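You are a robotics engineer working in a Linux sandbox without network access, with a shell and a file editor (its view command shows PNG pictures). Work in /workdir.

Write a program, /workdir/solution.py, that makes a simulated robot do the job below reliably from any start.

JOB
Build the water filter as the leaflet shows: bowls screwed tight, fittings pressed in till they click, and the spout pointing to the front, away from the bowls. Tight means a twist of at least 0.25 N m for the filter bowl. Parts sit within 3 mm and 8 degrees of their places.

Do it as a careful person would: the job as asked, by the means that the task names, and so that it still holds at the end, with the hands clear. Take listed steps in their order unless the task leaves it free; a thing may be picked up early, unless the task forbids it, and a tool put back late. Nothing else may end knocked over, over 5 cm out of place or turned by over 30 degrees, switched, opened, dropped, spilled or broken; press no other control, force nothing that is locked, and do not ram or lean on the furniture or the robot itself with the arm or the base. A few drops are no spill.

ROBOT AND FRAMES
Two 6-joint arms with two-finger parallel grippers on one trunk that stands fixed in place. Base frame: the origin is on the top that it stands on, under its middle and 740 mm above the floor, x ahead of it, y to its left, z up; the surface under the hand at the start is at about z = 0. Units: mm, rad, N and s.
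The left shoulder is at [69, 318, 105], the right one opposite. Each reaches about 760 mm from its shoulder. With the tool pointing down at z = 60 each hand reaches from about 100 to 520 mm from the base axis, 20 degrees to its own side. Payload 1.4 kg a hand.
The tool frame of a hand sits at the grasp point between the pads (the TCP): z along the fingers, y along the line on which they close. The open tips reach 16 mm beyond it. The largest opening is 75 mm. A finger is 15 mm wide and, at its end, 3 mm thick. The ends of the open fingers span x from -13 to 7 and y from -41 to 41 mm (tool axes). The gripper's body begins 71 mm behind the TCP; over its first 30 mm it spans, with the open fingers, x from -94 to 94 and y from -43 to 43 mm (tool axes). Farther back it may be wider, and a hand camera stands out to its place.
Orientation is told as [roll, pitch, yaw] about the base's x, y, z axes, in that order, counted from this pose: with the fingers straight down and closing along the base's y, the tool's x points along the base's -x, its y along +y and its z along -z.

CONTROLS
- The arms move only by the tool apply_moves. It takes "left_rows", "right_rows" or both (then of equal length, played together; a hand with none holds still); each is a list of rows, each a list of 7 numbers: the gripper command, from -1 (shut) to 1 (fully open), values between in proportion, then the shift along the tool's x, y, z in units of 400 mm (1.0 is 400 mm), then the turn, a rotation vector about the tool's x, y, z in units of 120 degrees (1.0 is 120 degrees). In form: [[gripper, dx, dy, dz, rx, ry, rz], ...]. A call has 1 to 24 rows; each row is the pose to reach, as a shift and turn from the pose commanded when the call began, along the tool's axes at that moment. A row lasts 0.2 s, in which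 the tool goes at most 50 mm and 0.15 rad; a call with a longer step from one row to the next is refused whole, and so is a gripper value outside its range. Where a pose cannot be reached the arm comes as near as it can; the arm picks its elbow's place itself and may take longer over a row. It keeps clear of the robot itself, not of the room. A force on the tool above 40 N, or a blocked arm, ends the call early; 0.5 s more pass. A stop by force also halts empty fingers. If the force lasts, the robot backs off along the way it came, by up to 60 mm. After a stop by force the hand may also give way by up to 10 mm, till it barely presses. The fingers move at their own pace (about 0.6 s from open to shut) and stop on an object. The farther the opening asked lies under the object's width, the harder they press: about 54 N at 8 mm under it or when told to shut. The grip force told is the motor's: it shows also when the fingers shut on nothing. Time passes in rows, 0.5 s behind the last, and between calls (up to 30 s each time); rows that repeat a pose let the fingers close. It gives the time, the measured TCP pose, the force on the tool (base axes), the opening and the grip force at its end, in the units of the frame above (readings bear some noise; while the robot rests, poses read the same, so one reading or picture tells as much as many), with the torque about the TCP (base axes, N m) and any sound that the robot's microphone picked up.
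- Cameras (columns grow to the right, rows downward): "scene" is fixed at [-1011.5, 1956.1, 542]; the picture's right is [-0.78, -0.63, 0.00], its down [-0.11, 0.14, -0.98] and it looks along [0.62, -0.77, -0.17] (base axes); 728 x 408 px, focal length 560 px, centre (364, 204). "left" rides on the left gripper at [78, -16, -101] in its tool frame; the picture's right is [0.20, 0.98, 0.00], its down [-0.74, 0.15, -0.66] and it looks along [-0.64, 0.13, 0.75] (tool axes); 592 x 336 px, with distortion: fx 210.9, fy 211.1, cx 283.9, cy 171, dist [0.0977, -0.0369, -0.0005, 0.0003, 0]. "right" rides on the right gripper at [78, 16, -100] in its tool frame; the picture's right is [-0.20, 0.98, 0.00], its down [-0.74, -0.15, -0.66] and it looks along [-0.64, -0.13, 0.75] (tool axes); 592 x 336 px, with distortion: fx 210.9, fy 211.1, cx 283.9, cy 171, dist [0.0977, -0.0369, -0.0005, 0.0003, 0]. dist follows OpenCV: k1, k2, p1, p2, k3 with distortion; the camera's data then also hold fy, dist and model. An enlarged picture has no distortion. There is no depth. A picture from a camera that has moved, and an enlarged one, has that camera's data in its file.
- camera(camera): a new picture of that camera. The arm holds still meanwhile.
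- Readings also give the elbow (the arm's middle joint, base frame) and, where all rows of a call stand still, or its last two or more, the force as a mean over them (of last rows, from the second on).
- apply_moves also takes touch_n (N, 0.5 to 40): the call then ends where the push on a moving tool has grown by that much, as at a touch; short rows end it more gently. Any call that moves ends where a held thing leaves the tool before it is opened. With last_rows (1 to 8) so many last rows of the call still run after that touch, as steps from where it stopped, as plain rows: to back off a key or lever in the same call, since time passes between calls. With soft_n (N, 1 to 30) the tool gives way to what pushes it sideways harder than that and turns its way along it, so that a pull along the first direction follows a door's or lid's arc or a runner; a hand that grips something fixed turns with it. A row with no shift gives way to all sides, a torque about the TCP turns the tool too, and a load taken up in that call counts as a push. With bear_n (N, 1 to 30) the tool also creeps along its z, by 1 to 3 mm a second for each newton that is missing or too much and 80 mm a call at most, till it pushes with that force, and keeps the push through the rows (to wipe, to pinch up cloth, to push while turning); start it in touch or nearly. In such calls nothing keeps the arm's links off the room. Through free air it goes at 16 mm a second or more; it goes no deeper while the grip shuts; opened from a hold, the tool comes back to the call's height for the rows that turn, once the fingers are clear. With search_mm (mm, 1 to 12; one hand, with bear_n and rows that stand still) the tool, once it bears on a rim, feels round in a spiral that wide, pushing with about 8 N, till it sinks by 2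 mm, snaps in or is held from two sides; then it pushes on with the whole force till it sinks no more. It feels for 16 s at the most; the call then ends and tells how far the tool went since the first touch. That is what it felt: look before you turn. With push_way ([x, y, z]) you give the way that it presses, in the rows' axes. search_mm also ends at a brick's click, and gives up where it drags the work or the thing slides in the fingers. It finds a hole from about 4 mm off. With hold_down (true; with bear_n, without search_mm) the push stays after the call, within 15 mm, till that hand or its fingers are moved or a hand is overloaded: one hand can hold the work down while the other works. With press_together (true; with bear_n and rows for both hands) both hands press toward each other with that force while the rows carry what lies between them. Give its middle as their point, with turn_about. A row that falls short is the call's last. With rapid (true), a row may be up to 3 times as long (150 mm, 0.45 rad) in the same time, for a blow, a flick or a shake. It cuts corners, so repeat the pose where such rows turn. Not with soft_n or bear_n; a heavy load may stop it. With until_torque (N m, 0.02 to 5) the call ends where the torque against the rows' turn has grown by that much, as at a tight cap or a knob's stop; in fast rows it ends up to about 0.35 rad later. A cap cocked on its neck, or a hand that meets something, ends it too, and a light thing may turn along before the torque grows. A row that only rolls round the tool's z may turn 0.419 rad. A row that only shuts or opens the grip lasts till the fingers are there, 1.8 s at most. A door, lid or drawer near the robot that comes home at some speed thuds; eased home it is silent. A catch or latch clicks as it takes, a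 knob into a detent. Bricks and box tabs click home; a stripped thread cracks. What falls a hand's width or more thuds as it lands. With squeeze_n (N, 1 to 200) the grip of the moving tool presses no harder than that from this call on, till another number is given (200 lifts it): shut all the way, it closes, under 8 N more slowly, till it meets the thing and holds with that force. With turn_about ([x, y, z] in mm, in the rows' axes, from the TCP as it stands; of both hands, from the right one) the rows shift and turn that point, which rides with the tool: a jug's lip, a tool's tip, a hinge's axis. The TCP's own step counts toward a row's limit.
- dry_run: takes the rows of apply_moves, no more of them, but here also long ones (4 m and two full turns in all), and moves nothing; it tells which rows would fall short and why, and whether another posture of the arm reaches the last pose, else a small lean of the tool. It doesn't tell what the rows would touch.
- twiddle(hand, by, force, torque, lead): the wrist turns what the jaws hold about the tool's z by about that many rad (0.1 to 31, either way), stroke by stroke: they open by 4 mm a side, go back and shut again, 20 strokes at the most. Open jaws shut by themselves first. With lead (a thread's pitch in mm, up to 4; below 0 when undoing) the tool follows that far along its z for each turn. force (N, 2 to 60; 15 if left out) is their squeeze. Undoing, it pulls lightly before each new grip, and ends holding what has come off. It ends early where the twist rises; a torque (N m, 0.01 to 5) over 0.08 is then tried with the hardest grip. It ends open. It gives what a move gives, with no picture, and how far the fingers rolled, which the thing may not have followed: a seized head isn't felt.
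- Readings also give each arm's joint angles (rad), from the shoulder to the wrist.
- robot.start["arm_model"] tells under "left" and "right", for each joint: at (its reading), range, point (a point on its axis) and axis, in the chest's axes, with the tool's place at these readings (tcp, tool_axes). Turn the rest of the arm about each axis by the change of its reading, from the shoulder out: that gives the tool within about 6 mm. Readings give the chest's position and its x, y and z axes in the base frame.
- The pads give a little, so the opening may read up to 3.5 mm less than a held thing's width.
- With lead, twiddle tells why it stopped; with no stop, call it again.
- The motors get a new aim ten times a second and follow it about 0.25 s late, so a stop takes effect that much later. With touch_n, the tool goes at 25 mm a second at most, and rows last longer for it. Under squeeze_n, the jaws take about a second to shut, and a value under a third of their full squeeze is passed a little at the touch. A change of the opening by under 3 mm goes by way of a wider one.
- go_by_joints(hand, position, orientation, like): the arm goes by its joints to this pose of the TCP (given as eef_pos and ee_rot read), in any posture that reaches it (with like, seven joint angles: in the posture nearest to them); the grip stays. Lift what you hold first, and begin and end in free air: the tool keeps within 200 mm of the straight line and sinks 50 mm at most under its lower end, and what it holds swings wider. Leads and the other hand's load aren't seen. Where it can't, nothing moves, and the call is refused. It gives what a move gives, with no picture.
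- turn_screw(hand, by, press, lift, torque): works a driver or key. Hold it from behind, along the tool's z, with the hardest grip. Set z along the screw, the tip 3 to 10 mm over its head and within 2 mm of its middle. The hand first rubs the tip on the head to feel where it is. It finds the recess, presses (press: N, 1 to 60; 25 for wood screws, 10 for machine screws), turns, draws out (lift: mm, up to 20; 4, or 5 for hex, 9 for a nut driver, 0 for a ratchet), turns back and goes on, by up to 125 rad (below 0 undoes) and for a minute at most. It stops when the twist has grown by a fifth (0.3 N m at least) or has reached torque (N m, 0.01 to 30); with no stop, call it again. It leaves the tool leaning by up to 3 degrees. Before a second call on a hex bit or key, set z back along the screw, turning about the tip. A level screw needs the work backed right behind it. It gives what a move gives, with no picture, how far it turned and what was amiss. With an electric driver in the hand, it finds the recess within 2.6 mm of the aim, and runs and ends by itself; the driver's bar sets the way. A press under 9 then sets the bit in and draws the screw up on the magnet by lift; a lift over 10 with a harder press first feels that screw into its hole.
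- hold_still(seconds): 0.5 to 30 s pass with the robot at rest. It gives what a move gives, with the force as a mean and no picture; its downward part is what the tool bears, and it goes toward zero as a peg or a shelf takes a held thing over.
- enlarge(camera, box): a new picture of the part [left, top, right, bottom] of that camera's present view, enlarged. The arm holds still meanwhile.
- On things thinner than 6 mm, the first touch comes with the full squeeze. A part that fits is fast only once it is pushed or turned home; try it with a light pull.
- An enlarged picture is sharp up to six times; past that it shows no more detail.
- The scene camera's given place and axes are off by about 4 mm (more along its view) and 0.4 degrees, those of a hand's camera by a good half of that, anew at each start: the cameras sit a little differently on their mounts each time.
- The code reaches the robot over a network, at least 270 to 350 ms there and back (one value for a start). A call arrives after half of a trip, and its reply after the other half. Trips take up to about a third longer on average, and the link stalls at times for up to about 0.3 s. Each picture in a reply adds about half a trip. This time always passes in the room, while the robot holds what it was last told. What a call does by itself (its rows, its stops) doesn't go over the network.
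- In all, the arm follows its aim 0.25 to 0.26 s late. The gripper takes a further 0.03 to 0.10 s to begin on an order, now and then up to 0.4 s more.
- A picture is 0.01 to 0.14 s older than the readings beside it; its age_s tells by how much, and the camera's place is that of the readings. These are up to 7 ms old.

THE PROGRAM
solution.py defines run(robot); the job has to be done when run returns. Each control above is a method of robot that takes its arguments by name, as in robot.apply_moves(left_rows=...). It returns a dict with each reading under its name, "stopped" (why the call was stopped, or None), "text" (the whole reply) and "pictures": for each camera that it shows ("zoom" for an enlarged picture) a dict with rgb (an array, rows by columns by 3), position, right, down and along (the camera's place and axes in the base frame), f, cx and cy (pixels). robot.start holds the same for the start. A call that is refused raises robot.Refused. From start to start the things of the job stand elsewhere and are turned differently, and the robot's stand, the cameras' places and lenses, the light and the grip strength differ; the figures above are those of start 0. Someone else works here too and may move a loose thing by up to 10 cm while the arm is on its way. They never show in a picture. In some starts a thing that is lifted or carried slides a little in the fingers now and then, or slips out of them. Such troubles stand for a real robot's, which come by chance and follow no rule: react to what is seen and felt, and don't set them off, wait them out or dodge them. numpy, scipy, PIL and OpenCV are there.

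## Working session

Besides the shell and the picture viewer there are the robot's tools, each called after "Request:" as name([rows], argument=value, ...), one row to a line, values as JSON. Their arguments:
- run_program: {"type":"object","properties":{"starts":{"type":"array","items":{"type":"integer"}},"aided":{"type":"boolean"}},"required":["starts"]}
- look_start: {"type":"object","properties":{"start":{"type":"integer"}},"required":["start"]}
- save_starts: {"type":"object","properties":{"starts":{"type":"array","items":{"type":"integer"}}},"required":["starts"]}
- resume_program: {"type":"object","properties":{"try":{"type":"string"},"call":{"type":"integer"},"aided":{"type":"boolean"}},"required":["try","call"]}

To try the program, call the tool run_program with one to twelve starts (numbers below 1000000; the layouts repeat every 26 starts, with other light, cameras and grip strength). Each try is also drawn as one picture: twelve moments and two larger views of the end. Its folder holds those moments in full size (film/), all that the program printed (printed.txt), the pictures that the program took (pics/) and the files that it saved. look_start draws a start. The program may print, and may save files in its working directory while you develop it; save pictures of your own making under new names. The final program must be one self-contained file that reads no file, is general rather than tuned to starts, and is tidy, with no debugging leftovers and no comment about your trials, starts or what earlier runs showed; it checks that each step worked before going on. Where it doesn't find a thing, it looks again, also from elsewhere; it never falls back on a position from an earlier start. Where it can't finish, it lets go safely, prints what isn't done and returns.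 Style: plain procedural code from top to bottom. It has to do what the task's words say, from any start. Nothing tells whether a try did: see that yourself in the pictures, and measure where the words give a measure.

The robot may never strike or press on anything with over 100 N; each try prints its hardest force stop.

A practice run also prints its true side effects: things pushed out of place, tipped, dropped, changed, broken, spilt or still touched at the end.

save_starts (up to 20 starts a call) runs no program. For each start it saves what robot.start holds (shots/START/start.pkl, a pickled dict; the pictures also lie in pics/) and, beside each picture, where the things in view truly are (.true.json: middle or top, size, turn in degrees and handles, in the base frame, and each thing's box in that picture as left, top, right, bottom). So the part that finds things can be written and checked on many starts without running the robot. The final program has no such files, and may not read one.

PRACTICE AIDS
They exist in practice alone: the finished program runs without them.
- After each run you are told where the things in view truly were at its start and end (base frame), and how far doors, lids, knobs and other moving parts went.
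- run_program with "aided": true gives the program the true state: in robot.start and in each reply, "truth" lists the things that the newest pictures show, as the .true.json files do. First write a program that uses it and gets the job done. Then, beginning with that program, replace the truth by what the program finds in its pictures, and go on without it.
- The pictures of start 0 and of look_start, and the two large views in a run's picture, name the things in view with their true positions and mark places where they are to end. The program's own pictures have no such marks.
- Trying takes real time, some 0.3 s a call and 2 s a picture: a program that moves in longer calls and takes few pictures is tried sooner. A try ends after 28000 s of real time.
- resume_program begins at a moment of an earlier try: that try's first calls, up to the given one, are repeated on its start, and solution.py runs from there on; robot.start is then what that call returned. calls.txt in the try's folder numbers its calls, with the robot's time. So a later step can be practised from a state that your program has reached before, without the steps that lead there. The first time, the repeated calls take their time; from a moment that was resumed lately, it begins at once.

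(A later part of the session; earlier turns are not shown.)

```bash
cd /workdir; cat src/z_run.py src/i_plan.py
```

```text
# ---------------------------------------------------------------- the job

MOVES_PER_STEP = 16
SEARCHES_PER_STEP = 5
HELD_TRIES = 2


def begin(robot):
    """Takes stock of the arms and raises both from the table."""
    WORLD.update(robot=robot, base=None, base_moved=False, fitted=[], loose=[], sightings=[], doubted=[],
                 last_spot=None, clutter=None, clicked=False, variety=0, leeway=0, shunned=[], fixtures=list(UNSEEN))
    for hand in SIDE:
        ARMS[hand] = {"error": np.zeros(len(ERROR_SPREAD)), "play": np.zeros(6), "way": np.zeros(6),
                      "sag": np.zeros(6), "grip": 1.0, "held": None, "lost": True,
                      "lens": robot.start["pictures"][hand]}
    take_readings(robot.start)
    for hand, arm in ARMS.items():
        arm["order"] = arm["read"].copy()
        arm["mount"] = inv(tool_now(hand)) @ camera_pose(arm["lens"])
    for hand in SIDE:
        tool, heading = tool_now(hand), about(2, ARMS[hand]["read"][0])
        lean = heading @ about(1, -28 * DEG) @ inv(heading)
        glide(hand, pose((lean @ tool)[:3, :3], tool[:3, 3] + [0, 0, 95]), 25)
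        renew_order(hand)


def survey():
    """Looks over the whole table with both hands."""
    seen, views = np.zeros(len(TABLE)), []
    for hand in SIDE:
        park(other_hand(hand))
        views += survey_arm(hand, seen)
    if WORLD["base"] is None:
        raise Trouble("the filter base wasn't found")
    take_stock(views)


def find_base():
    """Finds the base anew after it has been moved."""
    views = look_around(WORLD["base"][:3, 3], 150, 3)
    guesses = [WORLD["base"]] + [on_table(found["pose"]) for found in map(sight_base, views) if found]
    best = {"score": 0.0}
    for frame in guesses + [WORLD["base"] @ about(2, turn * DEG) for turn in (-7, 7, -14, 14)]:
        for reach in (7, 3):
            result = fit(views, assembly(), frame, (8, 8, 3, 0.01, 0.01, 0.06), reach)
            frame = result["pose"]
        best = max(best, result, key=lambda result: result["score"])
    if best["score"] < 0.3:
        raise Trouble("the filter base wasn't found")
    WORLD.update(base=on_table(best["pose"]), base_moved=False)


def look_below(part):
    """A part that left the fingers over its seat may perch there, straight below where it was held."""
    kind = part["kind"]
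    views = look_around(middle_of(kind, part["pose"]), 50, 2)
    falls = shift(0, 0, -np.arange(0, max(part["pose"][2, 3] - DECK, 0) + 4, 5))
    result = best_fit(views, kind, falls @ part["pose"], (5, 5, 5, 0.15, 0.15, 0.1), 4, solid_things(part))
    if result["score"] > 0.42:
        part["pose"] = result["pose"]
    else:
        forget(part)


def look_for(kind, colour):
    """Looks for whatever has gone missing near where it was last, and for the wanted part everywhere."""
    for part in [part for part in WORLD["loose"] if part.pop("fallen", False)]:
        look_below(part)
    spot, WORLD["last_spot"] = WORLD["last_spot"], None
    if spot is not None and missing_parts():
        find_parts(chart(look_around(spot * [1, 1, 0], 110, 4), spot[:2] - 180, spot[:2] + 180), True)
    if not any((part["kind"], part["colour"]) == (kind, colour) for part in WORLD["loose"]):
        WORLD["searches"] += 1
        survey()


def holder():
    return next((hand for hand, arm in ARMS.items() if arm["held"]), None)


def put_aside(hand):
    """Lays the held part down where that is easiest as it is held."""
    held = ARMS[hand]["held"]
    kind, stations = held["kind"], free_stations(held)
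    spins = about(2, np.zeros(1) if kind == "spout" else SPINS)
    worth = [rate(hand, kind, station @ spins @ inv(held["in_hand"]), 25, station_obstacles(hand, held, station)).max()
             for station in stations]
    lay_down(hand, stations[np.argmax(worth)] if any(worth) else held["pose"])


def check_seated(hand, part, seat):
    """Looks whether a part that was let go sits in its place. For a part that clicked or got tight it is
    enough that the pictures show nothing else."""
    kind, expected = part["kind"], WORLD["base"] @ seat
    for from_above in (True,) if kind == "spout" else (False, True):
        views = (look_around(middle_of(kind, expected), 50, 2) if from_above
                 else [take_view(hand), take_view(hand, extent(kind, expected, 12))])
        frame = measure_seat(views, seat, part_rods(kind, expected))
        result = best_fit(views, kind, frame @ shift(0, 0, np.array([0, 4, 8])), (1.5, 1.5, 3, 0.03, 0.03, 0.05),
                          2.5, base_obstacles())
        off = inv(frame) @ result["pose"]
        in_place = (np.hypot(np.hypot(*off[:2, 3]), max(off[2, 3], 0)) < 2.8 and off[2, 2] > np.cos(6 * DEG)
                    and (kind != "spout" or abs(spin_of(off)) < 5 * DEG))
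        if result["score"] > 0.33 and in_place:
            return
    if result["score"] > 0.45:
        part["pose"] = result["pose"]
        raise Trouble(f"the {kind} doesn't sit right")
    if kind in ("ring", "cartridge") and not (in_place and result["score"] > 0.2):
        forget(part)
        raise Trouble(f"the {kind} isn't in its place")


def work_on(kind, colour, seat):
    """Makes one move towards a step. Tells whether the step is done."""
    if WORLD["base_moved"]:
        find_base()
    hand, started = holder(), False
    if hand is None:
        look_for(kind, colour)
        plan = plan_step(kind, colour, seat)
        hand, part = plan["hand"], plan["part"]
        park(other_hand(hand))
        take(hand, part, plan["grasp"])
        started = plan["station"] is None and kind != "ring" and is_started(part["pose"], kind, seat)
        if not started:
            lift(hand)
        if plan["station"] is not None:
            lay_down(hand, plan["station"])
            return False
    held = ARMS[hand]["held"]
    if (held["kind"], held["colour"]) != (kind, colour) or held["tries"] >= HELD_TRIES:
        put_aside(hand)
        return False

    if started:
        frame = look_at_work(hand, seat)
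    else:
        bring_over(hand, release_pose(kind, seat), RISE[kind])
        if kind == "bowl":
            line_up(hand, seat, CARTRIDGE_TOP - seat[2, 3])
        frame = line_up(hand, seat, ENTRY[kind])
    if kind == "ring":
        lower(hand, frame, RING_DROP)
    elif kind == "cartridge":
        push(hand, lower(hand, frame, 0), frame[:3, 3], 3)
    elif kind == "bowl":
        screw_on(hand, frame)
    else:
        press_in(hand, frame)
        if not WORLD["clicked"] and (started or offset_from(hand, frame)[2] > 3):
            raise Trouble(f"the {kind} doesn't go home")
    part = let_go(hand, frame)
    if kind in ("nipple", "knob", "spout") and not WORLD["clicked"]:
        raise Trouble(f"the {kind} hasn't clicked")
    check_seated(hand, part, seat)
    forget(part)
    WORLD["fitted"].append({"kind": kind, "seat": seat})
    return True


def recover(seat):
    """After a trouble: notes what the hands still hold, and draws them clear of the work."""
    for hand, arm in ARMS.items():
        held = arm["held"]
        if held and not is_holding(hand):
            WORLD["last_spot"] = middle_of(held["kind"], load_pose(hand))
            if is_over(load_pose(hand), seat):
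                WORLD["loose"].append(dict(held, pose=load_pose(hand), fallen=True))
            arm["held"] = held = None
            set_opening(hand, FULL_OPENING - 2)
        if held is None:
            if clearance(hand, joints_now(hand), arm["width"], thing_obstacles())[0] < 15:
                withdraw(hand, tool_now(hand) @ shift(0, 0, -BACK_OFF))
        elif is_started(load_pose(hand), held["kind"], seat) and (held["kind"] == "bowl" or WORLD["clicked"]):
            let_go(hand, load_pose(hand))
        else:
            held["tries"] += 1
            rise = RISE[held["kind"]] + 5 - offset_from(hand, WORLD["base"] @ seat)[2]
            withdraw(hand, shift(0, 0, max(rise, 0)) @ tool_now(hand))


def attempt(action, *arguments):
    """Runs an action and gives its result; if it meets a trouble, tells of it and gives None."""
    try:
        return action(*arguments)
    except (Trouble, WORLD["robot"].Refused) as trouble:
        print(f"trouble: {trouble}")
        return None


def do_step(name, kind, colour, seat):
    """Works on a step till it is done, varying the way after a trouble. Tells whether it is done."""
    WORLD.update(variety=0, searches=0, clicked=False)
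    for _ in range(MOVES_PER_STEP):
        done = attempt(work_on, kind, colour, seat)
        if done:
            print(f"{name}: in place")
            return True
        if done is None:
            WORLD["variety"] += 0.05
            attempt(recover, seat)
        if WORLD["searches"] >= SEARCHES_PER_STEP and (kind, colour) in missing_parts():
            break
    return False


def leave():
    """Puts down what is still held and raises the hands clear."""
    for _ in range(3):
        if holder():
            attempt(put_aside, holder())
    for hand in SIDE:
        attempt(park, hand)


def run(robot):
    attempt(begin, robot)
    for _ in range(3):
        if WORLD["clutter"] is None:
            attempt(survey)
    for step in STEPS if WORLD["clutter"] is not None else ():
        if not do_step(*step):
            break
    leave()
    left = [step[0] for step in STEPS[len(WORLD["fitted"]):]]
    print("not done: " + ", ".join(left) if left else "the water filter is built")
# ---------------------------------------------------------------- choosing grasps
# The fingers close square to a part's axis. A grasp is a grip, a lean about the closing line and a
# spin about the part's axis.

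# Height of the pinch on the axis, the pinch's x and z in the tool's frame, and how good that grip is.
GRIPS = {"knob": [(23, 0, 5, 1), (24, 1, 9, 0.8)],
         "nipple": [(34, 0, 7, 1), (33, 1, 10.5, 0.8)],
         "ring": [(2.2, 2, 11, 1), (2.2, 2, 13.5, 0.6)],
         "cartridge": [(66, -1, 0, 1), (72, 0, 4, 0.8), (45, 0, 3, 0.7)],
         "bowl": [(76, -1, 0, 1), (90, -1, 0, 0.8), (55, 0, 0, 0.7)],
         "spout": [(95, -1, 2, 1), (78, 0, 5, 0.9), (78, 1, 9.5, 0.7), (60, 1, 9.5, 0.8)]}
WIDTH = {"knob": 26, "nipple": 16, "ring": 55, "cartridge": 36, "bowl": 54, "spout": 12}
BEST_LEAN = {"knob": 20, "nipple": 20, "ring": 20, "cartridge": 20, "bowl": 35, "spout": 20}
# How far over its seat a part hangs clear.
RISE = {"knob": 20, "nipple": 20, "ring": 40, "cartridge": 28, "bowl": 106, "spout": 20}
# How far over its seat a part meets the opening.
ENTRY = {"knob": 12, "nipple": 12, "ring": 18, "cartridge": 19.8, "bowl": 13.5, "spout": 12}
RING_DROP = 6
# The radius of table that a part needs to be laid down.
FOOTPRINT = {"knob": 30, "nipple": 30, "ring": 35, "cartridge": 45, "bowl": 50, "spout": 75}
STEADY_RESTS = {kind: [RESTS[kind][k] for k in rests] for kind, rests in {
    "knob": [2], "nipple": [2], "ring": [2], "cartridge": [0, 1], "bowl": [0, 2], "spout": [1, 2]}.items()}
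LEANS = np.arange(-175, 181, 7.5) * DEG
SPINS = np.arange(0, 360, 10) * DEG
BACK_OFF = 65
GAP = 17


def grasps(kind):
    """Tool poses in the part's frame, by grip, lean and spin."""
    return np.array([about(2, SPINS) @ (shift(0, 0, height) @ about(1, -LEANS) @ DOWN @ shift(-x, 0, -z))[:, None]
                     for height, x, z, _ in GRIPS[kind]])


def rate(hand, kind, tools, rise, obstacles):
    """How well (0 to 1) the open hand can come to each tool pose, and rise from it."""
    flat = tools.reshape(-1, 4, 4)
    worth = np.zeros(len(flat))
    down = np.nonzero(flat[:, 2, 2] < -0.2)[0]
    path = ([flat[down] @ shift(0, 0, -BACK_OFF * share) for share in (0, 0.25, 0.6, 1)]
            + [shift(0, 0, rise * share) @ flat[down] for share in (0.5, 1)])
    q = joints_for(hand, np.array(path))
    room = joint_room(hand, q).min(0)
    good = np.nonzero((room > 0.04) & (np.abs(q - q[0]).max((0, 2)) < 0.9))[0]
    least = np.full(len(good), 16.0)
    for waypoint in q:
        if len(good):
            least = np.minimum(least, clearance(hand, waypoint[good], WIDTH[kind] + GAP, obstacles, limit=16))
            good, least = good[least > 2], least[least > 2]
    worth[down[good]] = np.sqrt(np.clip(room[good] / 0.3, 0, 1) * (least - 2) / 14)
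    for posture in (posture for whose, posture in WORLD["shunned"] if whose == hand):
        worth[down[good]] *= 1 - 0.8 * np.exp(-((q[:, good] - posture) ** 2).sum(-1).min(0) / 0.4 ** 2)
    return worth.reshape(tools.shape[:-2])


def station_obstacles(hand, part, frame):
    """What a hand has to avoid while it takes or leaves a part at a pose."""
    return thing_obstacles(part, 7) + robot_obstacles(hand, parked) + part_rods(part["kind"], frame, 5)


def station_worth(hand, part, frame, rise):
    return rate(hand, part["kind"], frame @ grasps(part["kind"]), rise, station_obstacles(hand, part, frame))


def release_pose(kind, seat):
    """Where a part is let go: a ring a little above its seat."""
    return WORLD["base"] @ seat @ shift(0, 0, RING_DROP * (kind == "ring"))


def seat_worth(hand, part, seat):
    """The worth of each grasp at the seat. A bowl needs room to turn."""
    kind = part["kind"]
    worth = station_worth(hand, part, release_pose(kind, seat), RISE[kind])
    strokes = (5, 8, 11, 14) if kind == "bowl" else (1, 3)
    return np.mean([ndimage.minimum_filter1d(worth, size, mode="wrap") for size in strokes], 0)


def join(kind, at_start, at_end, to_seat):
    """The worth of each grasp for a move from one station to another."""
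    at_end = at_end if kind == "spout" else at_end.max(2, keepdims=True)
    lean = np.exp(-0.5 * ((LEANS / DEG - BEST_LEAN[kind]) / 45) ** 2) if to_seat else np.ones(len(LEANS))
    return at_start * at_end * lean[:, None] * np.array([grip[3] for grip in GRIPS[kind]])[:, None, None]


def best_plan(part, hand, worth, station=None):
    """A plan: the part, the hand, the best of the grasps, and where to lay the part down if not at its seat."""
    worth = worth * RANDOM.lognormal(0, WORLD["variety"], worth.shape)
    return {"worth": worth.max(), "part": part, "hand": hand, "station": station,
            "grasp": grasps(part["kind"])[np.unravel_index(worth.argmax(), worth.shape)]}


def best_of(plans):
    return max(plans, key=lambda plan: plan["worth"], default={"worth": 0.0})


def direct_plan(part, at_seat):
    """The best way to take a part straight to its seat. Both ends of a lying cartridge are alike."""
    plans = []
    for _ in range(2 if part["kind"] == "cartridge" and abs(part["pose"][2, 2]) < 0.5 else 1):
        if plans:
            part["pose"] = upended(part["kind"], part["pose"])
        plans += [dict(best_plan(part, hand, join(part["kind"], station_worth(hand, part, part["pose"], 25),
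                                                  at_seat[hand], True)), pose=part["pose"]) for hand in SIDE]
    part["pose"] = best_of(plans)["pose"]
    return best_of(plans)


def free_stations(part):
    """Poses in which a part can be laid down on the bare table, away from everything and in easy reach."""
    spots = np.array(list(itertools.product(np.arange(120, 481, 15), np.arange(-300, 601, 15), [25.0])))
    room = np.min([distances(spots, thing) for thing in thing_obstacles(part)[1:] + feet_obstacles()], 0)
    room = np.minimum(room, KDTree(WORLD["clutter"]).query(spots[:, :2])[0])
    reach = np.hypot(spots[:, 0] - 60, np.abs(spots[:, 1]) - 300)
    worth = np.minimum(room, 120) - 0.2 * np.abs(reach - 320) - 1000 * (room < FOOTPRINT[part["kind"]] + 10)
    stations = []
    for _ in range(4):
        best = worth.argmax()
        for rest, headings in STEADY_RESTS[part["kind"]] if worth[best] > -500 else ():
            stations += [shift(*spots[best, :2], 0) @ about(2, turn * DEG) @ rest
                         for turn in range(0, 360, 30 if headings > 1 else 360)]
        worth[np.linalg.norm(spots - spots[best], axis=1) < 130] = -1000
    return stations


def port_stations(seat):
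    """The spout can wait in its port, not yet pressed in, with any heading that clears the bowls."""
    frames = WORLD["base"] @ seat @ about(2, np.arange(15, 360, 15) * DEG)
    behind_ports = base_obstacles()[len(PORTS) + 1:]
    return [frame for frame in frames if is_free("spout", frame @ shift(0, 0, 2), behind_ports, -8)]


def detour_plan(part, at_seat, stations):
    """The best way to put a part down so that it can be taken to its seat from there."""
    kind, best = part["kind"], {"worth": 0.0}
    at_start = {hand: station_worth(hand, part, part["pose"], 25) for hand in SIDE}
    for station in stations if any(worth.any() for worth in at_start.values()) else ():
        there = {hand: station_worth(hand, part, station, 25) for hand in SIDE}
        onward = max(join(kind, there[hand], at_seat[hand], True).max() for hand in SIDE)
        for hand in SIDE:
            worth = join(kind, at_start[hand], there[hand], False)
            best = best_of([best, best_plan(part, hand, worth * onward / (worth + onward + 1e-9), station)])
    return best


def own_plan(parts, seat, leeway):
    """The best way to take one of some like parts straight to a seat or, if that is poor, by a detour.
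    The arm may come nearer than usual to the robot's own body by the leeway; the controller guards that."""
    WORLD["leeway"] = leeway
    at_seat = {hand: seat_worth(hand, parts[0], seat) for hand in SIDE}
    plan = best_of(direct_plan(part, at_seat) for part in parts)
    for part in parts if plan["worth"] < 0.12 else ():
        stations = port_stations(seat) if part["kind"] == "spout" else free_stations(part)
        detour = detour_plan(part, at_seat, stations)
        plan = best_of([plan, dict(detour, worth=0.7 * detour["worth"])])
    WORLD["leeway"] = 0
    return plan


def plan_step(kind, colour, seat):
    """The next move for a step: with its own part if there is a fair one, else a neighbour out of the way."""
    parts = [part for part in WORLD["loose"] if (part["kind"], part["colour"]) == (kind, colour)]
    if not parts:
        raise Trouble(f"no {colour} {kind} was found")
    parts = [part for part in parts if is_over(part["pose"], seat)] or parts
    for leeway in (0, 4, 9):
        plan = own_plan(parts, seat, leeway)
        if plan["worth"] > 0.025:
            return plan

    def gap(other):
        return np.linalg.norm(middle_of(kind, parts[0]["pose"]) - middle_of(other["kind"], other["pose"]))
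    for other in sorted((other for other in WORLD["loose"] if 0 < gap(other) < 150), key=gap):
        anyhow = dict.fromkeys(SIDE, np.ones(grasps(other["kind"]).shape[:3]))
        aside = detour_plan(other, anyhow, free_stations(other))
        if aside["worth"] > 0.05:
            return aside
    if plan["worth"] == 0:
        raise Trouble(f"there is no way to take the {kind}")
    return plan


def is_over(frame, seat):
    return np.hypot(*(inv(WORLD["base"] @ seat) @ frame)[:2, 3]) < 25


def is_started(frame, kind, seat):
    """Whether a part at this pose has entered its seat."""
    local = inv(WORLD["base"] @ seat) @ frame
    return (np.hypot(*local[:2, 3]) < 7 and local[2, 3] < ENTRY[kind] - 1 and local[2, 2] > 0.95
            and (kind != "spout" or abs(spin_of(local)) < 40 * DEG))
```

```bash
cd /workdir; cat src/b_shapes.py src/d_clear.py src/e_move.py
```

```text
# ---------------------------------------------------------------- shapes
# A shape is a list of (lathe, pose). A lathe is a turned body about z: its outer and inner profile as
# (radius, height), and the circles that show as edges in a picture.

def lathe(outer, inner=(), circles=None):
    return {"outer": np.array(outer, float), "inner": np.array(inner, float),
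            "circles": list(outer) + list(inner) if circles is None else circles}


def tube(points, radius):
    return [(lathe([(radius, 0), (radius, np.linalg.norm(np.subtract(b, a)))], circles=[]), frame_along(a, b))
            for a, b in zip(points, points[1:])]


def moved(frame, shape):
    return [(body, frame @ at) for body, at in shape]


STEM = [(3.6, 0), (5, 1.5), (5, 12)]
BEND = np.arange(0, 91, 30) * DEG
HOOK = ([(0, 0, 44.5)] + [(0, -22 + 22 * np.cos(a), 103 + 22 * np.sin(a)) for a in BEND]
        + [(0, -38.4 - 12.8 * np.sin(a), 112.2 + 12.8 * np.cos(a)) for a in BEND] + [(0, -51.2, 98)])
SHAPES = {
    "knob": [(lathe(STEM + [(12, 12.01), (12.85, 12.85), (13.1, 31), (11, 33)],
                    circles=[(3.6, 0), (12.85, 12.85), (13.1, 31), (11, 33)]), pose())],
    "nipple": [(lathe(STEM + [(10.4, 12.01), (10.4, 21.25), (8.07, 21.26), (8.07, 42.1), (6.45, 46)],
                      circles=[(3.6, 0), (10.4, 12), (10.4, 21.25), (8.2, 36.65), (8.2, 38.8), (6.45, 46), (4, 46)]),
                pose())],
    "ring": [(lathe([(27.55, 0), (27.55, 4.5)], [(23.75, 0), (23.75, 4.5)]), pose())],
    "cartridge": [(lathe([(17.9, 0), (17.9, 85)], [(9.7, 0), (7.6, 2), (7.6, 83), (9.7, 85)],
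                         [(18, 0), (18, 6.7), (18, 78.3), (18, 85), (7.6, 2), (7.6, 83)]), pose())],
    "bowl": [(lathe([(27.3, 0), (27.3, 11.8)], [(23.6, 0), (23.6, 11.8)]), pose()),
             (lathe([(27, 101.1), (27, 104), (24, 107)]), pose())],
    "spout": [(lathe(STEM + [(13.6, 12.01), (13.6, 36.5), (6, 44.5)],
                     circles=[(13.6, 12), (13.6, 36.5), (6, 44.5)]), pose()),
              (lathe([(6, 0), (6, 0.1)], circles=[(6, 0)]), shift(*HOOK[-1]))] + tube(HOOK, 6),
}
# Cylinders that enclose each kind of part: (start, end, radius).
HULLS = {
    "knob": [((0, 0, 0), (0, 0, 12), 5), ((0, 0, 12), (0, 0, 33), 13)],
    "nipple": [((0, 0, 0), (0, 0, 12), 5), ((0, 0, 12), (0, 0, 21), 10.5), ((0, 0, 21), (0, 0, 46), 8.3)],
    "ring": [((0, 0, 0), (0, 0, 4.5), 27.5)],
    "cartridge": [((0, 0, 0), (0, 0, 85), 18)],
    "bowl": [((0, 0, 0), (0, 0, 107), 27.5)],
    "spout": [((0, 0, 0), (0, 0, 12), 5), ((0, 0, 12), (0, 0, 41), 13.6)]
    + [(HOOK[a], HOOK[b], 6) for a, b in ((0, 2), (2, 4), (4, 6), (6, 9))],
}

# The filter base: x runs from IN to OUT, the ports are on the side of -y, z = 0 is the table.
DECK, PORT_TOP, HEAD_TOP, PEG_TOP, CARTRIDGE_TOP = 34.2, 47.7, 52.2, 72.0, 137.2
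PORTS = [(x, -40) for x in (-132, -44, 44, 132)]
HEADS = [(x, 22) for x in (-88, 0, 88)]
PORT = lathe([(10.8, DECK), (10.8, PORT_TOP)], [(5.15, DECK), (5.15, PORT_TOP - 0.6), (6.2, PORT_TOP)],
             [(10.8, DECK), (10.8, PORT_TOP), (5.15, PORT_TOP - 0.6)])
HEAD = lathe([(23, DECK), (23, 49.4), (20.6, HEAD_TOP), (7, HEAD_TOP + 0.01), (7, 69), (5, PEG_TOP)],
             circles=[(23, DECK), (23, 49.4), (20.6, HEAD_TOP), (7, HEAD_TOP), (5, PEG_TOP)])
BASE = [(PORT, shift(x, y, 0)) for x, y in PORTS] + [(HEAD, shift(x, y, 0)) for x, y in HEADS]

# The parts in the leaflet's order: name, kind, colour, seat on the base.
STEPS = [("hose nipple", "nipple", "orange", shift(*PORTS[0], PORT_TOP - 12)),
         ("blue knob", "knob", "blue", shift(*PORTS[1], PORT_TOP - 12)),
         ("red knob", "knob", "red", shift(*PORTS[2], PORT_TOP - 12))]
STEPS += [(f"seal ring {i + 1}", "ring", "red", shift(*HEADS[i], DECK)) for i in range(3)]
STEPS += [(f"{name} cartridge", "cartridge", colour, shift(*head, HEAD_TOP)) for name, colour, head in
          zip(("sediment", "carbon", "ceramic"), ("white", "black", "orange"), HEADS)]
STEPS += [(f"bowl {i + 1}", "bowl", "blue", shift(*HEADS[i], DECK + 4.5)) for i in range(3)]
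STEPS += [("spout", "spout", "chrome", shift(*PORTS[3], PORT_TOP - 12))]


def assembly():
    """The shape of the base with the parts that are on it so far."""
    return BASE + [piece for part in WORLD["fitted"] for piece in moved(part["seat"], SHAPES[part["kind"]])]


# ---------------------------------------------------------------- clearance
# The arm is a set of balls. An obstacle is (pose of its middle, half sizes, round or not, slack); slack
# is credited to things that the fingers are meant to come close to.

def finger_balls():
    balls = []
    for z, back, thickness in ((14.5, -3, 3), (8, -10, 4.5), (0, -18, 6), (-10, -27, 7.5), (-22, -38, 11),
                               (-35, -50, 15), (-48, -76, 19), (-61, -94, 22)):
        r = thickness / 2
        count = int(np.clip((7 - back) / (1.5 * thickness), 2, 5))
        balls += [(x, r, z, r) for x in np.linspace(back + r, 7 - r, count)]
    return np.array(balls)


FINGER = finger_balls()
PALM = np.array([(x, y, -72, 15) for x in (-82, -57, -32, -7) for y in (-26, 0, 26)]
                + [(-44, 0, z, 30) for z in (-105, -135, -165)] + [(-85, 0, -95, 15)])


def hand_balls(hand, opening):
    side = -SIDE[hand]
    finger = FINGER + [0, opening / 2, 0, 0]
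    camera = [(x, side * x / 5, -118 + x / 10, 7) for x in (0, 20, 40, 60)] + [(84, side * 17, -108, 17)]
    return np.vstack([finger, finger * [1, -1, 1, 1], PALM, camera])


def part_balls(kind, frame):
    """Balls that stand for a part: along the axis of thin pieces, round the rims of thick ones."""
    balls = []
    for start, end, radius in HULLS[kind]:
        length = np.linalg.norm(np.subtract(end, start))
        r = min(radius, length / 2, 8)
        turns = np.arange(0, 360, 45) * DEG if radius > 1.5 * r else [0]
        wide = radius - r if radius > 1.5 * r else 0
        points = [(wide * np.cos(a), wide * np.sin(a), z) for a in turns
                  for z in np.linspace(r, length - r, int(length / (3 * r + wide)) + 1 + (length > 2 * r))]
        balls += [(*p, r if wide else radius) for p in place(frame @ frame_along(start, end), points)]
    return np.array(balls)


def rod(start, end, radius, slack=0):
    half = np.linalg.norm(np.subtract(end, start)) / 2
    return frame_along(start, end) @ shift(0, 0, half), (radius, radius, half), True, slack


def block(frame, half, slack=0):
    return frame, half, False, slack


def part_rods(kind, frame, slack=0):
    return [rod(place(frame, a), place(frame, b), radius, slack) for a, b, radius in HULLS[kind]]


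def distances(points, obstacle):
    frame, half, is_round, slack = obstacle
    local = np.abs((points - frame[:3, 3]) @ frame[:3, :3])
    if is_round:
        a, b = np.hypot(local[..., 0], local[..., 1]) - half[0], local[..., 2] - half[2]
        return np.hypot(np.maximum(a, 0), np.maximum(b, 0)) + np.minimum(np.maximum(a, b), 0) + slack
    over = local - half
    return np.linalg.norm(np.maximum(over, 0), axis=-1) + np.minimum(over.max(-1), 0) + slack


def feet_obstacles():
    """The mast and both arms' feet."""
    out = [rod((0, 0, 0), (0, 0, 48), 52), rod((0, 0, 0), (0, 0, 100), 42), rod((0, 0, 90), (-170, 0, 570), 32)]
    for y in (-300, 300):
        out += [block(shift(60, y, 0), (38, 102, 8)), rod((60, y, 0), (60, y, 80), 42)]
    return out


def other_hand(hand):
    return "left" if hand == "right" else "right"


def parked(hand):
    return np.array([0.9 * SIDE[hand], -0.2, 1.3, 1.0, 0, 0])


def robot_obstacles(hand, posture=joints_now):
    """The robot's own parts that an arm can hit, the other arm among them."""
    other = other_hand(hand)
    frames = [foot(other) @ frame for frame in links(other, posture(other))]
    shoulder, elbow, pitch, swing, tool = (frames[i] for i in (1, 2, 3, 4, 6))
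    return feet_obstacles() + [rod(place(shoulder, (0, 0, -40)), place(shoulder, (0, 0, 305)), 68, WORLD["leeway"]),
                               rod(place(elbow, (-30, 0, 50)), place(pitch, (0, 0, 0)), 55),
                               rod(place(pitch, (0, 0, 40)), place(swing, (0, 0, -40)), 85),
                               block(tool @ shift(0, 0, -75), (105, 65, 95))]


def base_obstacles(slack=0):
    base = WORLD["base"]
    if base is None:
        return []
    out = [block(base, (155, 60, DECK), slack)]
    for spots, top, radius in ((PORTS, PORT_TOP, 11), (HEADS, HEAD_TOP, 23), (HEADS, PEG_TOP, 7)):
        out += [rod(place(base, (x, y, 0)), place(base, (x, y, top)), radius, slack / 2) for x, y in spots]
    for part in WORLD["fitted"]:
        out += part_rods(part["kind"], base @ part["seat"], slack / 2 if part["kind"] == "ring" else 0)
    return out


def thing_obstacles(skip=None, slack=0):
    """All that stands on the table. With slack, the hand may come close to low and flat things."""
    out = [block(shift(300, 0, -500), (3000, 3000, 500), slack)] + base_obstacles(slack)
    out += [block(frame, half, slack if half[2] < 20 else 0) for frame, half, _, _ in WORLD["fixtures"]]
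    return out + [piece for part in WORLD["loose"] if part is not skip
                  for piece in part_rods(part["kind"], part["pose"])]


# The controller keeps these balls of the hand out of capsules round the robot's body, by its own readings.
GUARDED_FINGER = np.array([(0, 2.5, 9, 8), (-3, 5.5, -34, 14), (-3, 12.5, -60, 14), (-38, 12.5, -62, 16),
                           (-78, 13.5, -58, 15)])
GUARDED_PALM = np.array([(-44, 0, z, 30) for z in (-91, -120, -150, -177)] + [(84, -17, -110, 16)])
BODY = [((0, 0, 10), (0, 0, 33), 50), ((0, 0, 0), (0, 0, 79), 34), ((0, 0, 90), (-173, 0, 565), 22),
        ((60, 225, 40), (60, 375, 40), 38), ((60, -225, 40), (60, -375, 40), 38)]


def body_room(hand, q, opening):
    """For each posture, how far the hand is from where the controller would halt it."""
    base, shoulder, _, _, swing, _, tool = links(hand, read_joints(hand, q))
    finger = GUARDED_FINGER + [0, opening / 2, 0, 0]
    balls = np.vstack([finger, finger * [1, -1, 1, 1], GUARDED_PALM * [1, SIDE[hand], 1, 1]])
    points = np.concatenate([place(tool, balls[:, :3]), place(swing, [(77, 0, 0)])], 1)
    least = np.inf
    for frame, start, end, radius in [(pose(), *capsule) for capsule in BODY] + [
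            (base, (0, 0, 0), (0, 0, -38), 50), (shoulder, (0, 0, -4), (0, 0, 43), 48),
            (shoulder, (0, 0, 0), (-19, 0, 263), 40)]:
        local, axis = place(inv(frame), points) - start, np.subtract(end, start)
        along = np.clip(local @ axis / (axis @ axis), 0, 1)[..., None] * axis
        least = np.minimum(least, np.linalg.norm(local - along, axis=-1) - radius)
    return (least - np.r_[balls[:, 3], 29]).min(1)


def clearance(hand, q, opening, obstacles, load=None, limit=40.0):
    """For each posture, the least distance of the arm and its load to the obstacles and to itself."""
    q = np.atleast_2d(q)
    _, shoulder, elbow, pitch, swing, _, tool = (foot(hand) @ frame for frame in links(hand, q))
    balls = hand_balls(hand, opening)
    balls = balls if load is None else np.vstack([balls, load])
    near = place(tool, balls[:, :3])
    local = place(inv(shoulder), near)
    own = np.linalg.norm(local - np.clip(local, [0, 0, 0], [0, 0, 264]), axis=-1) - 42 - balls[:, 3]
    guarded = body_room(hand, q, opening) + WORLD["leeway"]
    least = np.minimum(np.minimum(own.min(1) + WORLD["leeway"], np.maximum(0.55 * guarded - 0.8, guarded - 16)), limit)
    points = np.concatenate([near, place(swing, [(55, 0, 0)]), place(pitch, [(0, 0, 0), (45, 0, -35)]),
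                             place(elbow, [(x, 0, 55) for x in (0, 60, 120, 180)]),
                             place(shoulder, [(0, 0, z) for z in (140, 200, 264)])], 1)
    radii = np.r_[balls[:, 3], 36, 42, 30, [38] * 4, 38, 42, 45]
    low, high = (points - radii[:, None]).min((0, 1)), (points + radii[:, None]).max((0, 1))
    for obstacle in obstacles:
        frame, half = obstacle[:2]
        reach = np.abs(frame[:3, :3]) @ half + limit
        close = (np.abs(points - frame[:3, 3]) < reach + radii[:, None]).all(-1) if (
            (frame[:3, 3] + reach > low) & (frame[:3, 3] - reach < high)).all() else None
        if close is not None and close.any():
            rows, columns = np.nonzero(close)
            np.minimum.at(least, rows, distances(points[close], obstacle) - radii[columns])
    return least


# ---------------------------------------------------------------- moving

def take_readings(reply):
    for hand, arm in ARMS.items():
        turn = Rotation.from_euler("xyz", reply[f"{hand}_ee_rot"]).as_matrix()
        read = solve_joints(hand, pose(turn @ DOWN[:3, :3], reply[f"{hand}_eef_pos"]))
        if np.isnan(read).any():
            angles, side = np.delete(reply[f"{hand}_joint angles"], 2), SIDE[hand]
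            read = (angles - [0, 0, 0, 0, np.pi / 2, 0]) * [-side, 1, 1, 1, side, side]
        arm["play"][0] = np.clip(arm["play"][0] - (read - arm.get("read", read))[0], -BASE_PLAY, BASE_PLAY)
        arm.update(read=read, width=reply[f"{hand}_width"], force=np.array(reply[f"{hand}_force"]),
                   moment=np.array(reply[f"{hand}_moment"]))
    listen(reply)


def listen(reply):
    """Notes whether the fitting in work has snapped in, or has come out again."""
    for line in reply["text"].splitlines():
        if line.startswith("heard") and ("snap" in line or "pop" in line):
            WORLD["clicked"] = line.rfind("snap") > line.rfind("pop")


def steps_needed(poses, step, turn):
    change = inv(poses[:-1]) @ poses[1:]
    turns = np.arccos(np.clip((np.trace(change[:, :3, :3], axis1=1, axis2=2) - 1) / 2, -1, 1))
    return np.maximum(np.linalg.norm(change[:, :3, 3], axis=1) / step, turns / turn)


def send(hand, orders, rest=2, **options):
    """Plays a list of motor aims, then stands still for some rows. If the call ends early, gives the reason."""
    arm = ARMS[hand]
    aims = [arm["order"]]
    for order in np.clip(orders, LOW - [0, 0, 0.1, 0, 0, 0], HIGH):
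        between = np.linspace(aims[-1], order, 9)
        count = int(8 * steps_needed(links(hand, between)[-1], 46, 0.128).max()) + 1
        aims += list(np.linspace(aims[-1], order, count + 1)[1:])
    aims = aims[1:] + [aims[-1]] * rest
    for start in range(0, len(aims), 24):
        batch = np.array(aims[start:start + 24])
        changes = inv(links(hand, arm["order"])[-1]) @ links(hand, batch)[-1]
        rows = [[arm["grip"], *(to_six(change) / np.repeat([400, 120 * DEG], 3)).tolist()] for change in changes]
        reply = WORLD["robot"].apply_moves(**{f"{hand}_rows": rows}, **options)
        take_readings(reply)
        arm["order"] = batch[-1]
        reason = reply["stopped"] or next((line for line in reply["text"].splitlines() if "out of reach" in line), None)
        if reason:
            arm["order"], arm["lost"], ARMS[other_hand(hand)]["lost"] = arm["read"].copy(), True, True
            return reason
    return None


def renew_order(hand):
    """Rows count from the last order, which a stop or a release leaves in doubt: gives it in absolute terms."""
    arm = ARMS[hand]
    tool = links(hand, arm["order"])[-1]
    turn = Rotation.from_matrix((tool @ DOWN)[:3, :3]).as_euler("xyz")
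    if arm["lost"]:
        try:
            reply = WORLD["robot"].go_by_joints(hand=hand, position=tool[:3, 3].tolist(), orientation=turn.tolist())
        except WORLD["robot"].Refused:
            return
        take_readings(reply)
        arm["lost"] = bool(reply["stopped"])


def friction(hand, q):
    """How far each joint trails its motor's aim. At the shoulder that grows with the arm's reach."""
    shoulder, _, wrist = links(hand, q)[1:4]
    return FRICTION + [0, 0.0031 * DEG * np.linalg.norm((wrist - shoulder)[:2, 3]), 0, 0, 0, 0]


def follow(hand, path, push=0, rest=2, learn=0.8, **options):
    """Moves through true joint angles. Each motor is led by its friction, by its last seen sag, and by
    the deflection that a wanted push (joint torques) needs. In free air it learns the sag anew."""
    arm, last, orders = ARMS[hand], joints_now(hand), []
    for q in path:
        going = np.abs(q - last) > 0.04 * DEG
        arm["way"] = np.where(going, np.sign(q - last), 0.5 * arm["way"])
        lead = arm["way"] * friction(hand, q)
        play = np.r_[BASE_PLAY * arm["way"][0] if going[0] else -arm["play"][0], np.zeros(5)]
        orders.append(read_joints(hand, q) + play + lead + arm["sag"] + push / STIFFNESS)
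        last = np.where(going, q, last)
    reason = send(hand, orders, rest, **options)
    if learn and not reason and np.abs(arm["order"] - arm["read"] - lead).max() > 5 * DEG:
        reason, arm["lost"] = "it lags far behind", True
        send(hand, [arm["read"]])
    if reason:
        WORLD["shunned"] += [] if options else [(hand, path[-1])]
        raise Trouble(f"the {hand} arm ended short of its goal: {reason}")
    if learn:
        sag = np.clip(arm["order"] - arm["read"] - lead, -1.5 * DEG, 1.5 * DEG)
        arm["sag"] = arm["sag"] + going * learn * (sag - arm["sag"])


def miss(hand, goal, tip):
    """How far a point of the tool's frame is from where the goal pose would put it."""
    return place(goal, tip) - place(tool_now(hand), tip)


def settle(hand, goal, back, within, tip=(0, 0, 8), tries=6, most=np.inf):
    """Works the tool onto a pose in free air. The joints stick in small moves, so it comes from the same
    way back each time, till it is within the tolerances along the room's axes or meets the force most."""
    arm, q = ARMS[hand], reachable(hand, goal)
    away = reachable(hand, pose(place=back) @ goal) - q
    away = np.where(away < 0, -1, 1) * np.maximum(np.abs(away), LEAST_MOVE)
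    for turn in range(tries):
        if np.linalg.norm(miss(hand, goal, tip) / within) < 1 + 0.15 * turn:
            return
        follow(hand, q + np.outer([1, 1.1, 0.6, 0.25, 0], away), learn=0.6 if turn else 0.9)
        arm["play"][0] = -BASE_PLAY * arm["way"][0]
        if arm["force"] @ unit(back) > most:
            send(hand, [arm["read"]])
            return


def reachable(hand, tools):
    q = joints_for(hand, tools)
    if np.min(joint_room(hand, q)) < -0.02:
        raise Trouble(f"a pose is out of the {hand} arm's reach")
    return q


def straight(start, end, step=12.0):
    six = to_six(inv(start) @ end)
    count = int(max(np.linalg.norm(six[:3]) / step, np.linalg.norm(six[3:]) / (step / 200))) + 1
    return np.array([start @ from_six(six * k / count) for k in range(1, count + 1)])


def glide(hand, goal, step=12.0, **options):
    follow(hand, reachable(hand, straight(tool_now(hand), goal, step)), **options)


def set_opening(hand, opening):
    """Shuts or opens the fingers. Before they open, the arm stops pressing on what they hold."""
    arm = ARMS[hand]
    if opening:
        send(hand, [arm["read"] + arm["sag"]], rest=0)
        arm["lost"] = True
    arm["grip"] = float(np.clip(2 * opening / FULL_OPENING - 1, -1, 1))
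    if send(hand, [arm["order"]], rest=3):
        send(hand, [arm["order"]], rest=3)


def load_balls(hand):
    held = ARMS[hand]["held"]
    return None if held is None else part_balls(held["kind"], held["in_hand"])


def travel(hand, goal, opening=None):
    """Goes to true joint angles by a way that keeps clear of everything known."""
    renew_order(hand)
    arm, start, load = ARMS[hand], joints_now(hand), load_balls(hand)
    wide = max(arm["width"], opening or 0)
    obstacles = thing_obstacles() + robot_obstacles(hand)
    ends = np.array([start, goal])
    at_ends = clearance(hand, ends, wide, obstacles, load)
    end_points = tool_at(hand, ends)[:, :3, 3]
    lifts = shift(0, 0, np.array([20, 45, 80, 130]))[:, None] @ tool_at(hand, ends)
    raised = ends[RANDOM.integers(2, size=90)] + RANDOM.normal(size=(90, 6)) * [0.15, 0.3, 0.25, 0.3, 0.2, 0.3]
    raised += RANDOM.random((90, 1)) * [0, -0.6, -0.1, -0.3, 0, 0]
    upright = np.array([(q[0], -0.2, 1.3, 1.0, 0, q[5]) for q in ends])
    nodes = np.vstack([ends, joints_for(hand, lifts).reshape(-1, 6), upright, raised])
    nodes = nodes[np.r_[True, True, joint_room(hand, nodes[2:]) > 0.02]]

    def is_clear(q, margin):
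        away = np.linalg.norm(tool_at(hand, q)[:, None, :3, 3] - end_points, axis=-1)
        needed = np.minimum(margin, (np.minimum(at_ends, margin) - 3 + 0.12 * away).min(1))
        return clearance(hand, q, wide, obstacles, load) >= needed

    for margin in (28, 15, 7):
        free = nodes[np.r_[True, True, is_clear(nodes[2:], margin)]]
        cost = np.linalg.norm((free[:, None] - free) * [450, 400, 350, 240, 170, 100], axis=-1) + 25
        checked = set()
        for _ in range(150):
            length, before = dijkstra(cost, indices=1, return_predecessors=True)
            if not np.isfinite(length[0]):
                break
            route = [0]
            while route[-1] != 1:
                route.append(before[route[-1]])
            legs = list(zip(route, route[1:]))
            for a, b in (leg for leg in legs if leg not in checked):
                if not is_clear(np.linspace(free[a], free[b], int(cost[a, b] / 12) + 2), margin).all():
                    cost[a, b] = cost[b, a] = np.inf
                    break
                checked.add((a, b))
            else:
                if opening is not None:
                    arm["grip"] = 2 * opening / FULL_OPENING - 1
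                for a, b in legs:
                    fine = np.linspace(free[a], free[b], 21)
                    count = int(20 * steps_needed(links(hand, fine)[-1], 40, 0.12).max()) + 1
                    eased = np.r_[np.arange(1, count) / count, 1 - 0.4 / count, 1]
                    follow(hand, free[a] + eased[:, None] * (free[b] - free[a]),
                           rest=3 if b == 1 else 0, learn=0.8 * (b == 1))
                renew_order(hand)
                return
    raise Trouble(f"no clear way for the {hand} arm")


def park(hand):
    """Raises an arm out of the other's way."""
    if np.abs(joints_now(hand) - parked(hand)).max() > 0.15:
        travel(hand, parked(hand))
```

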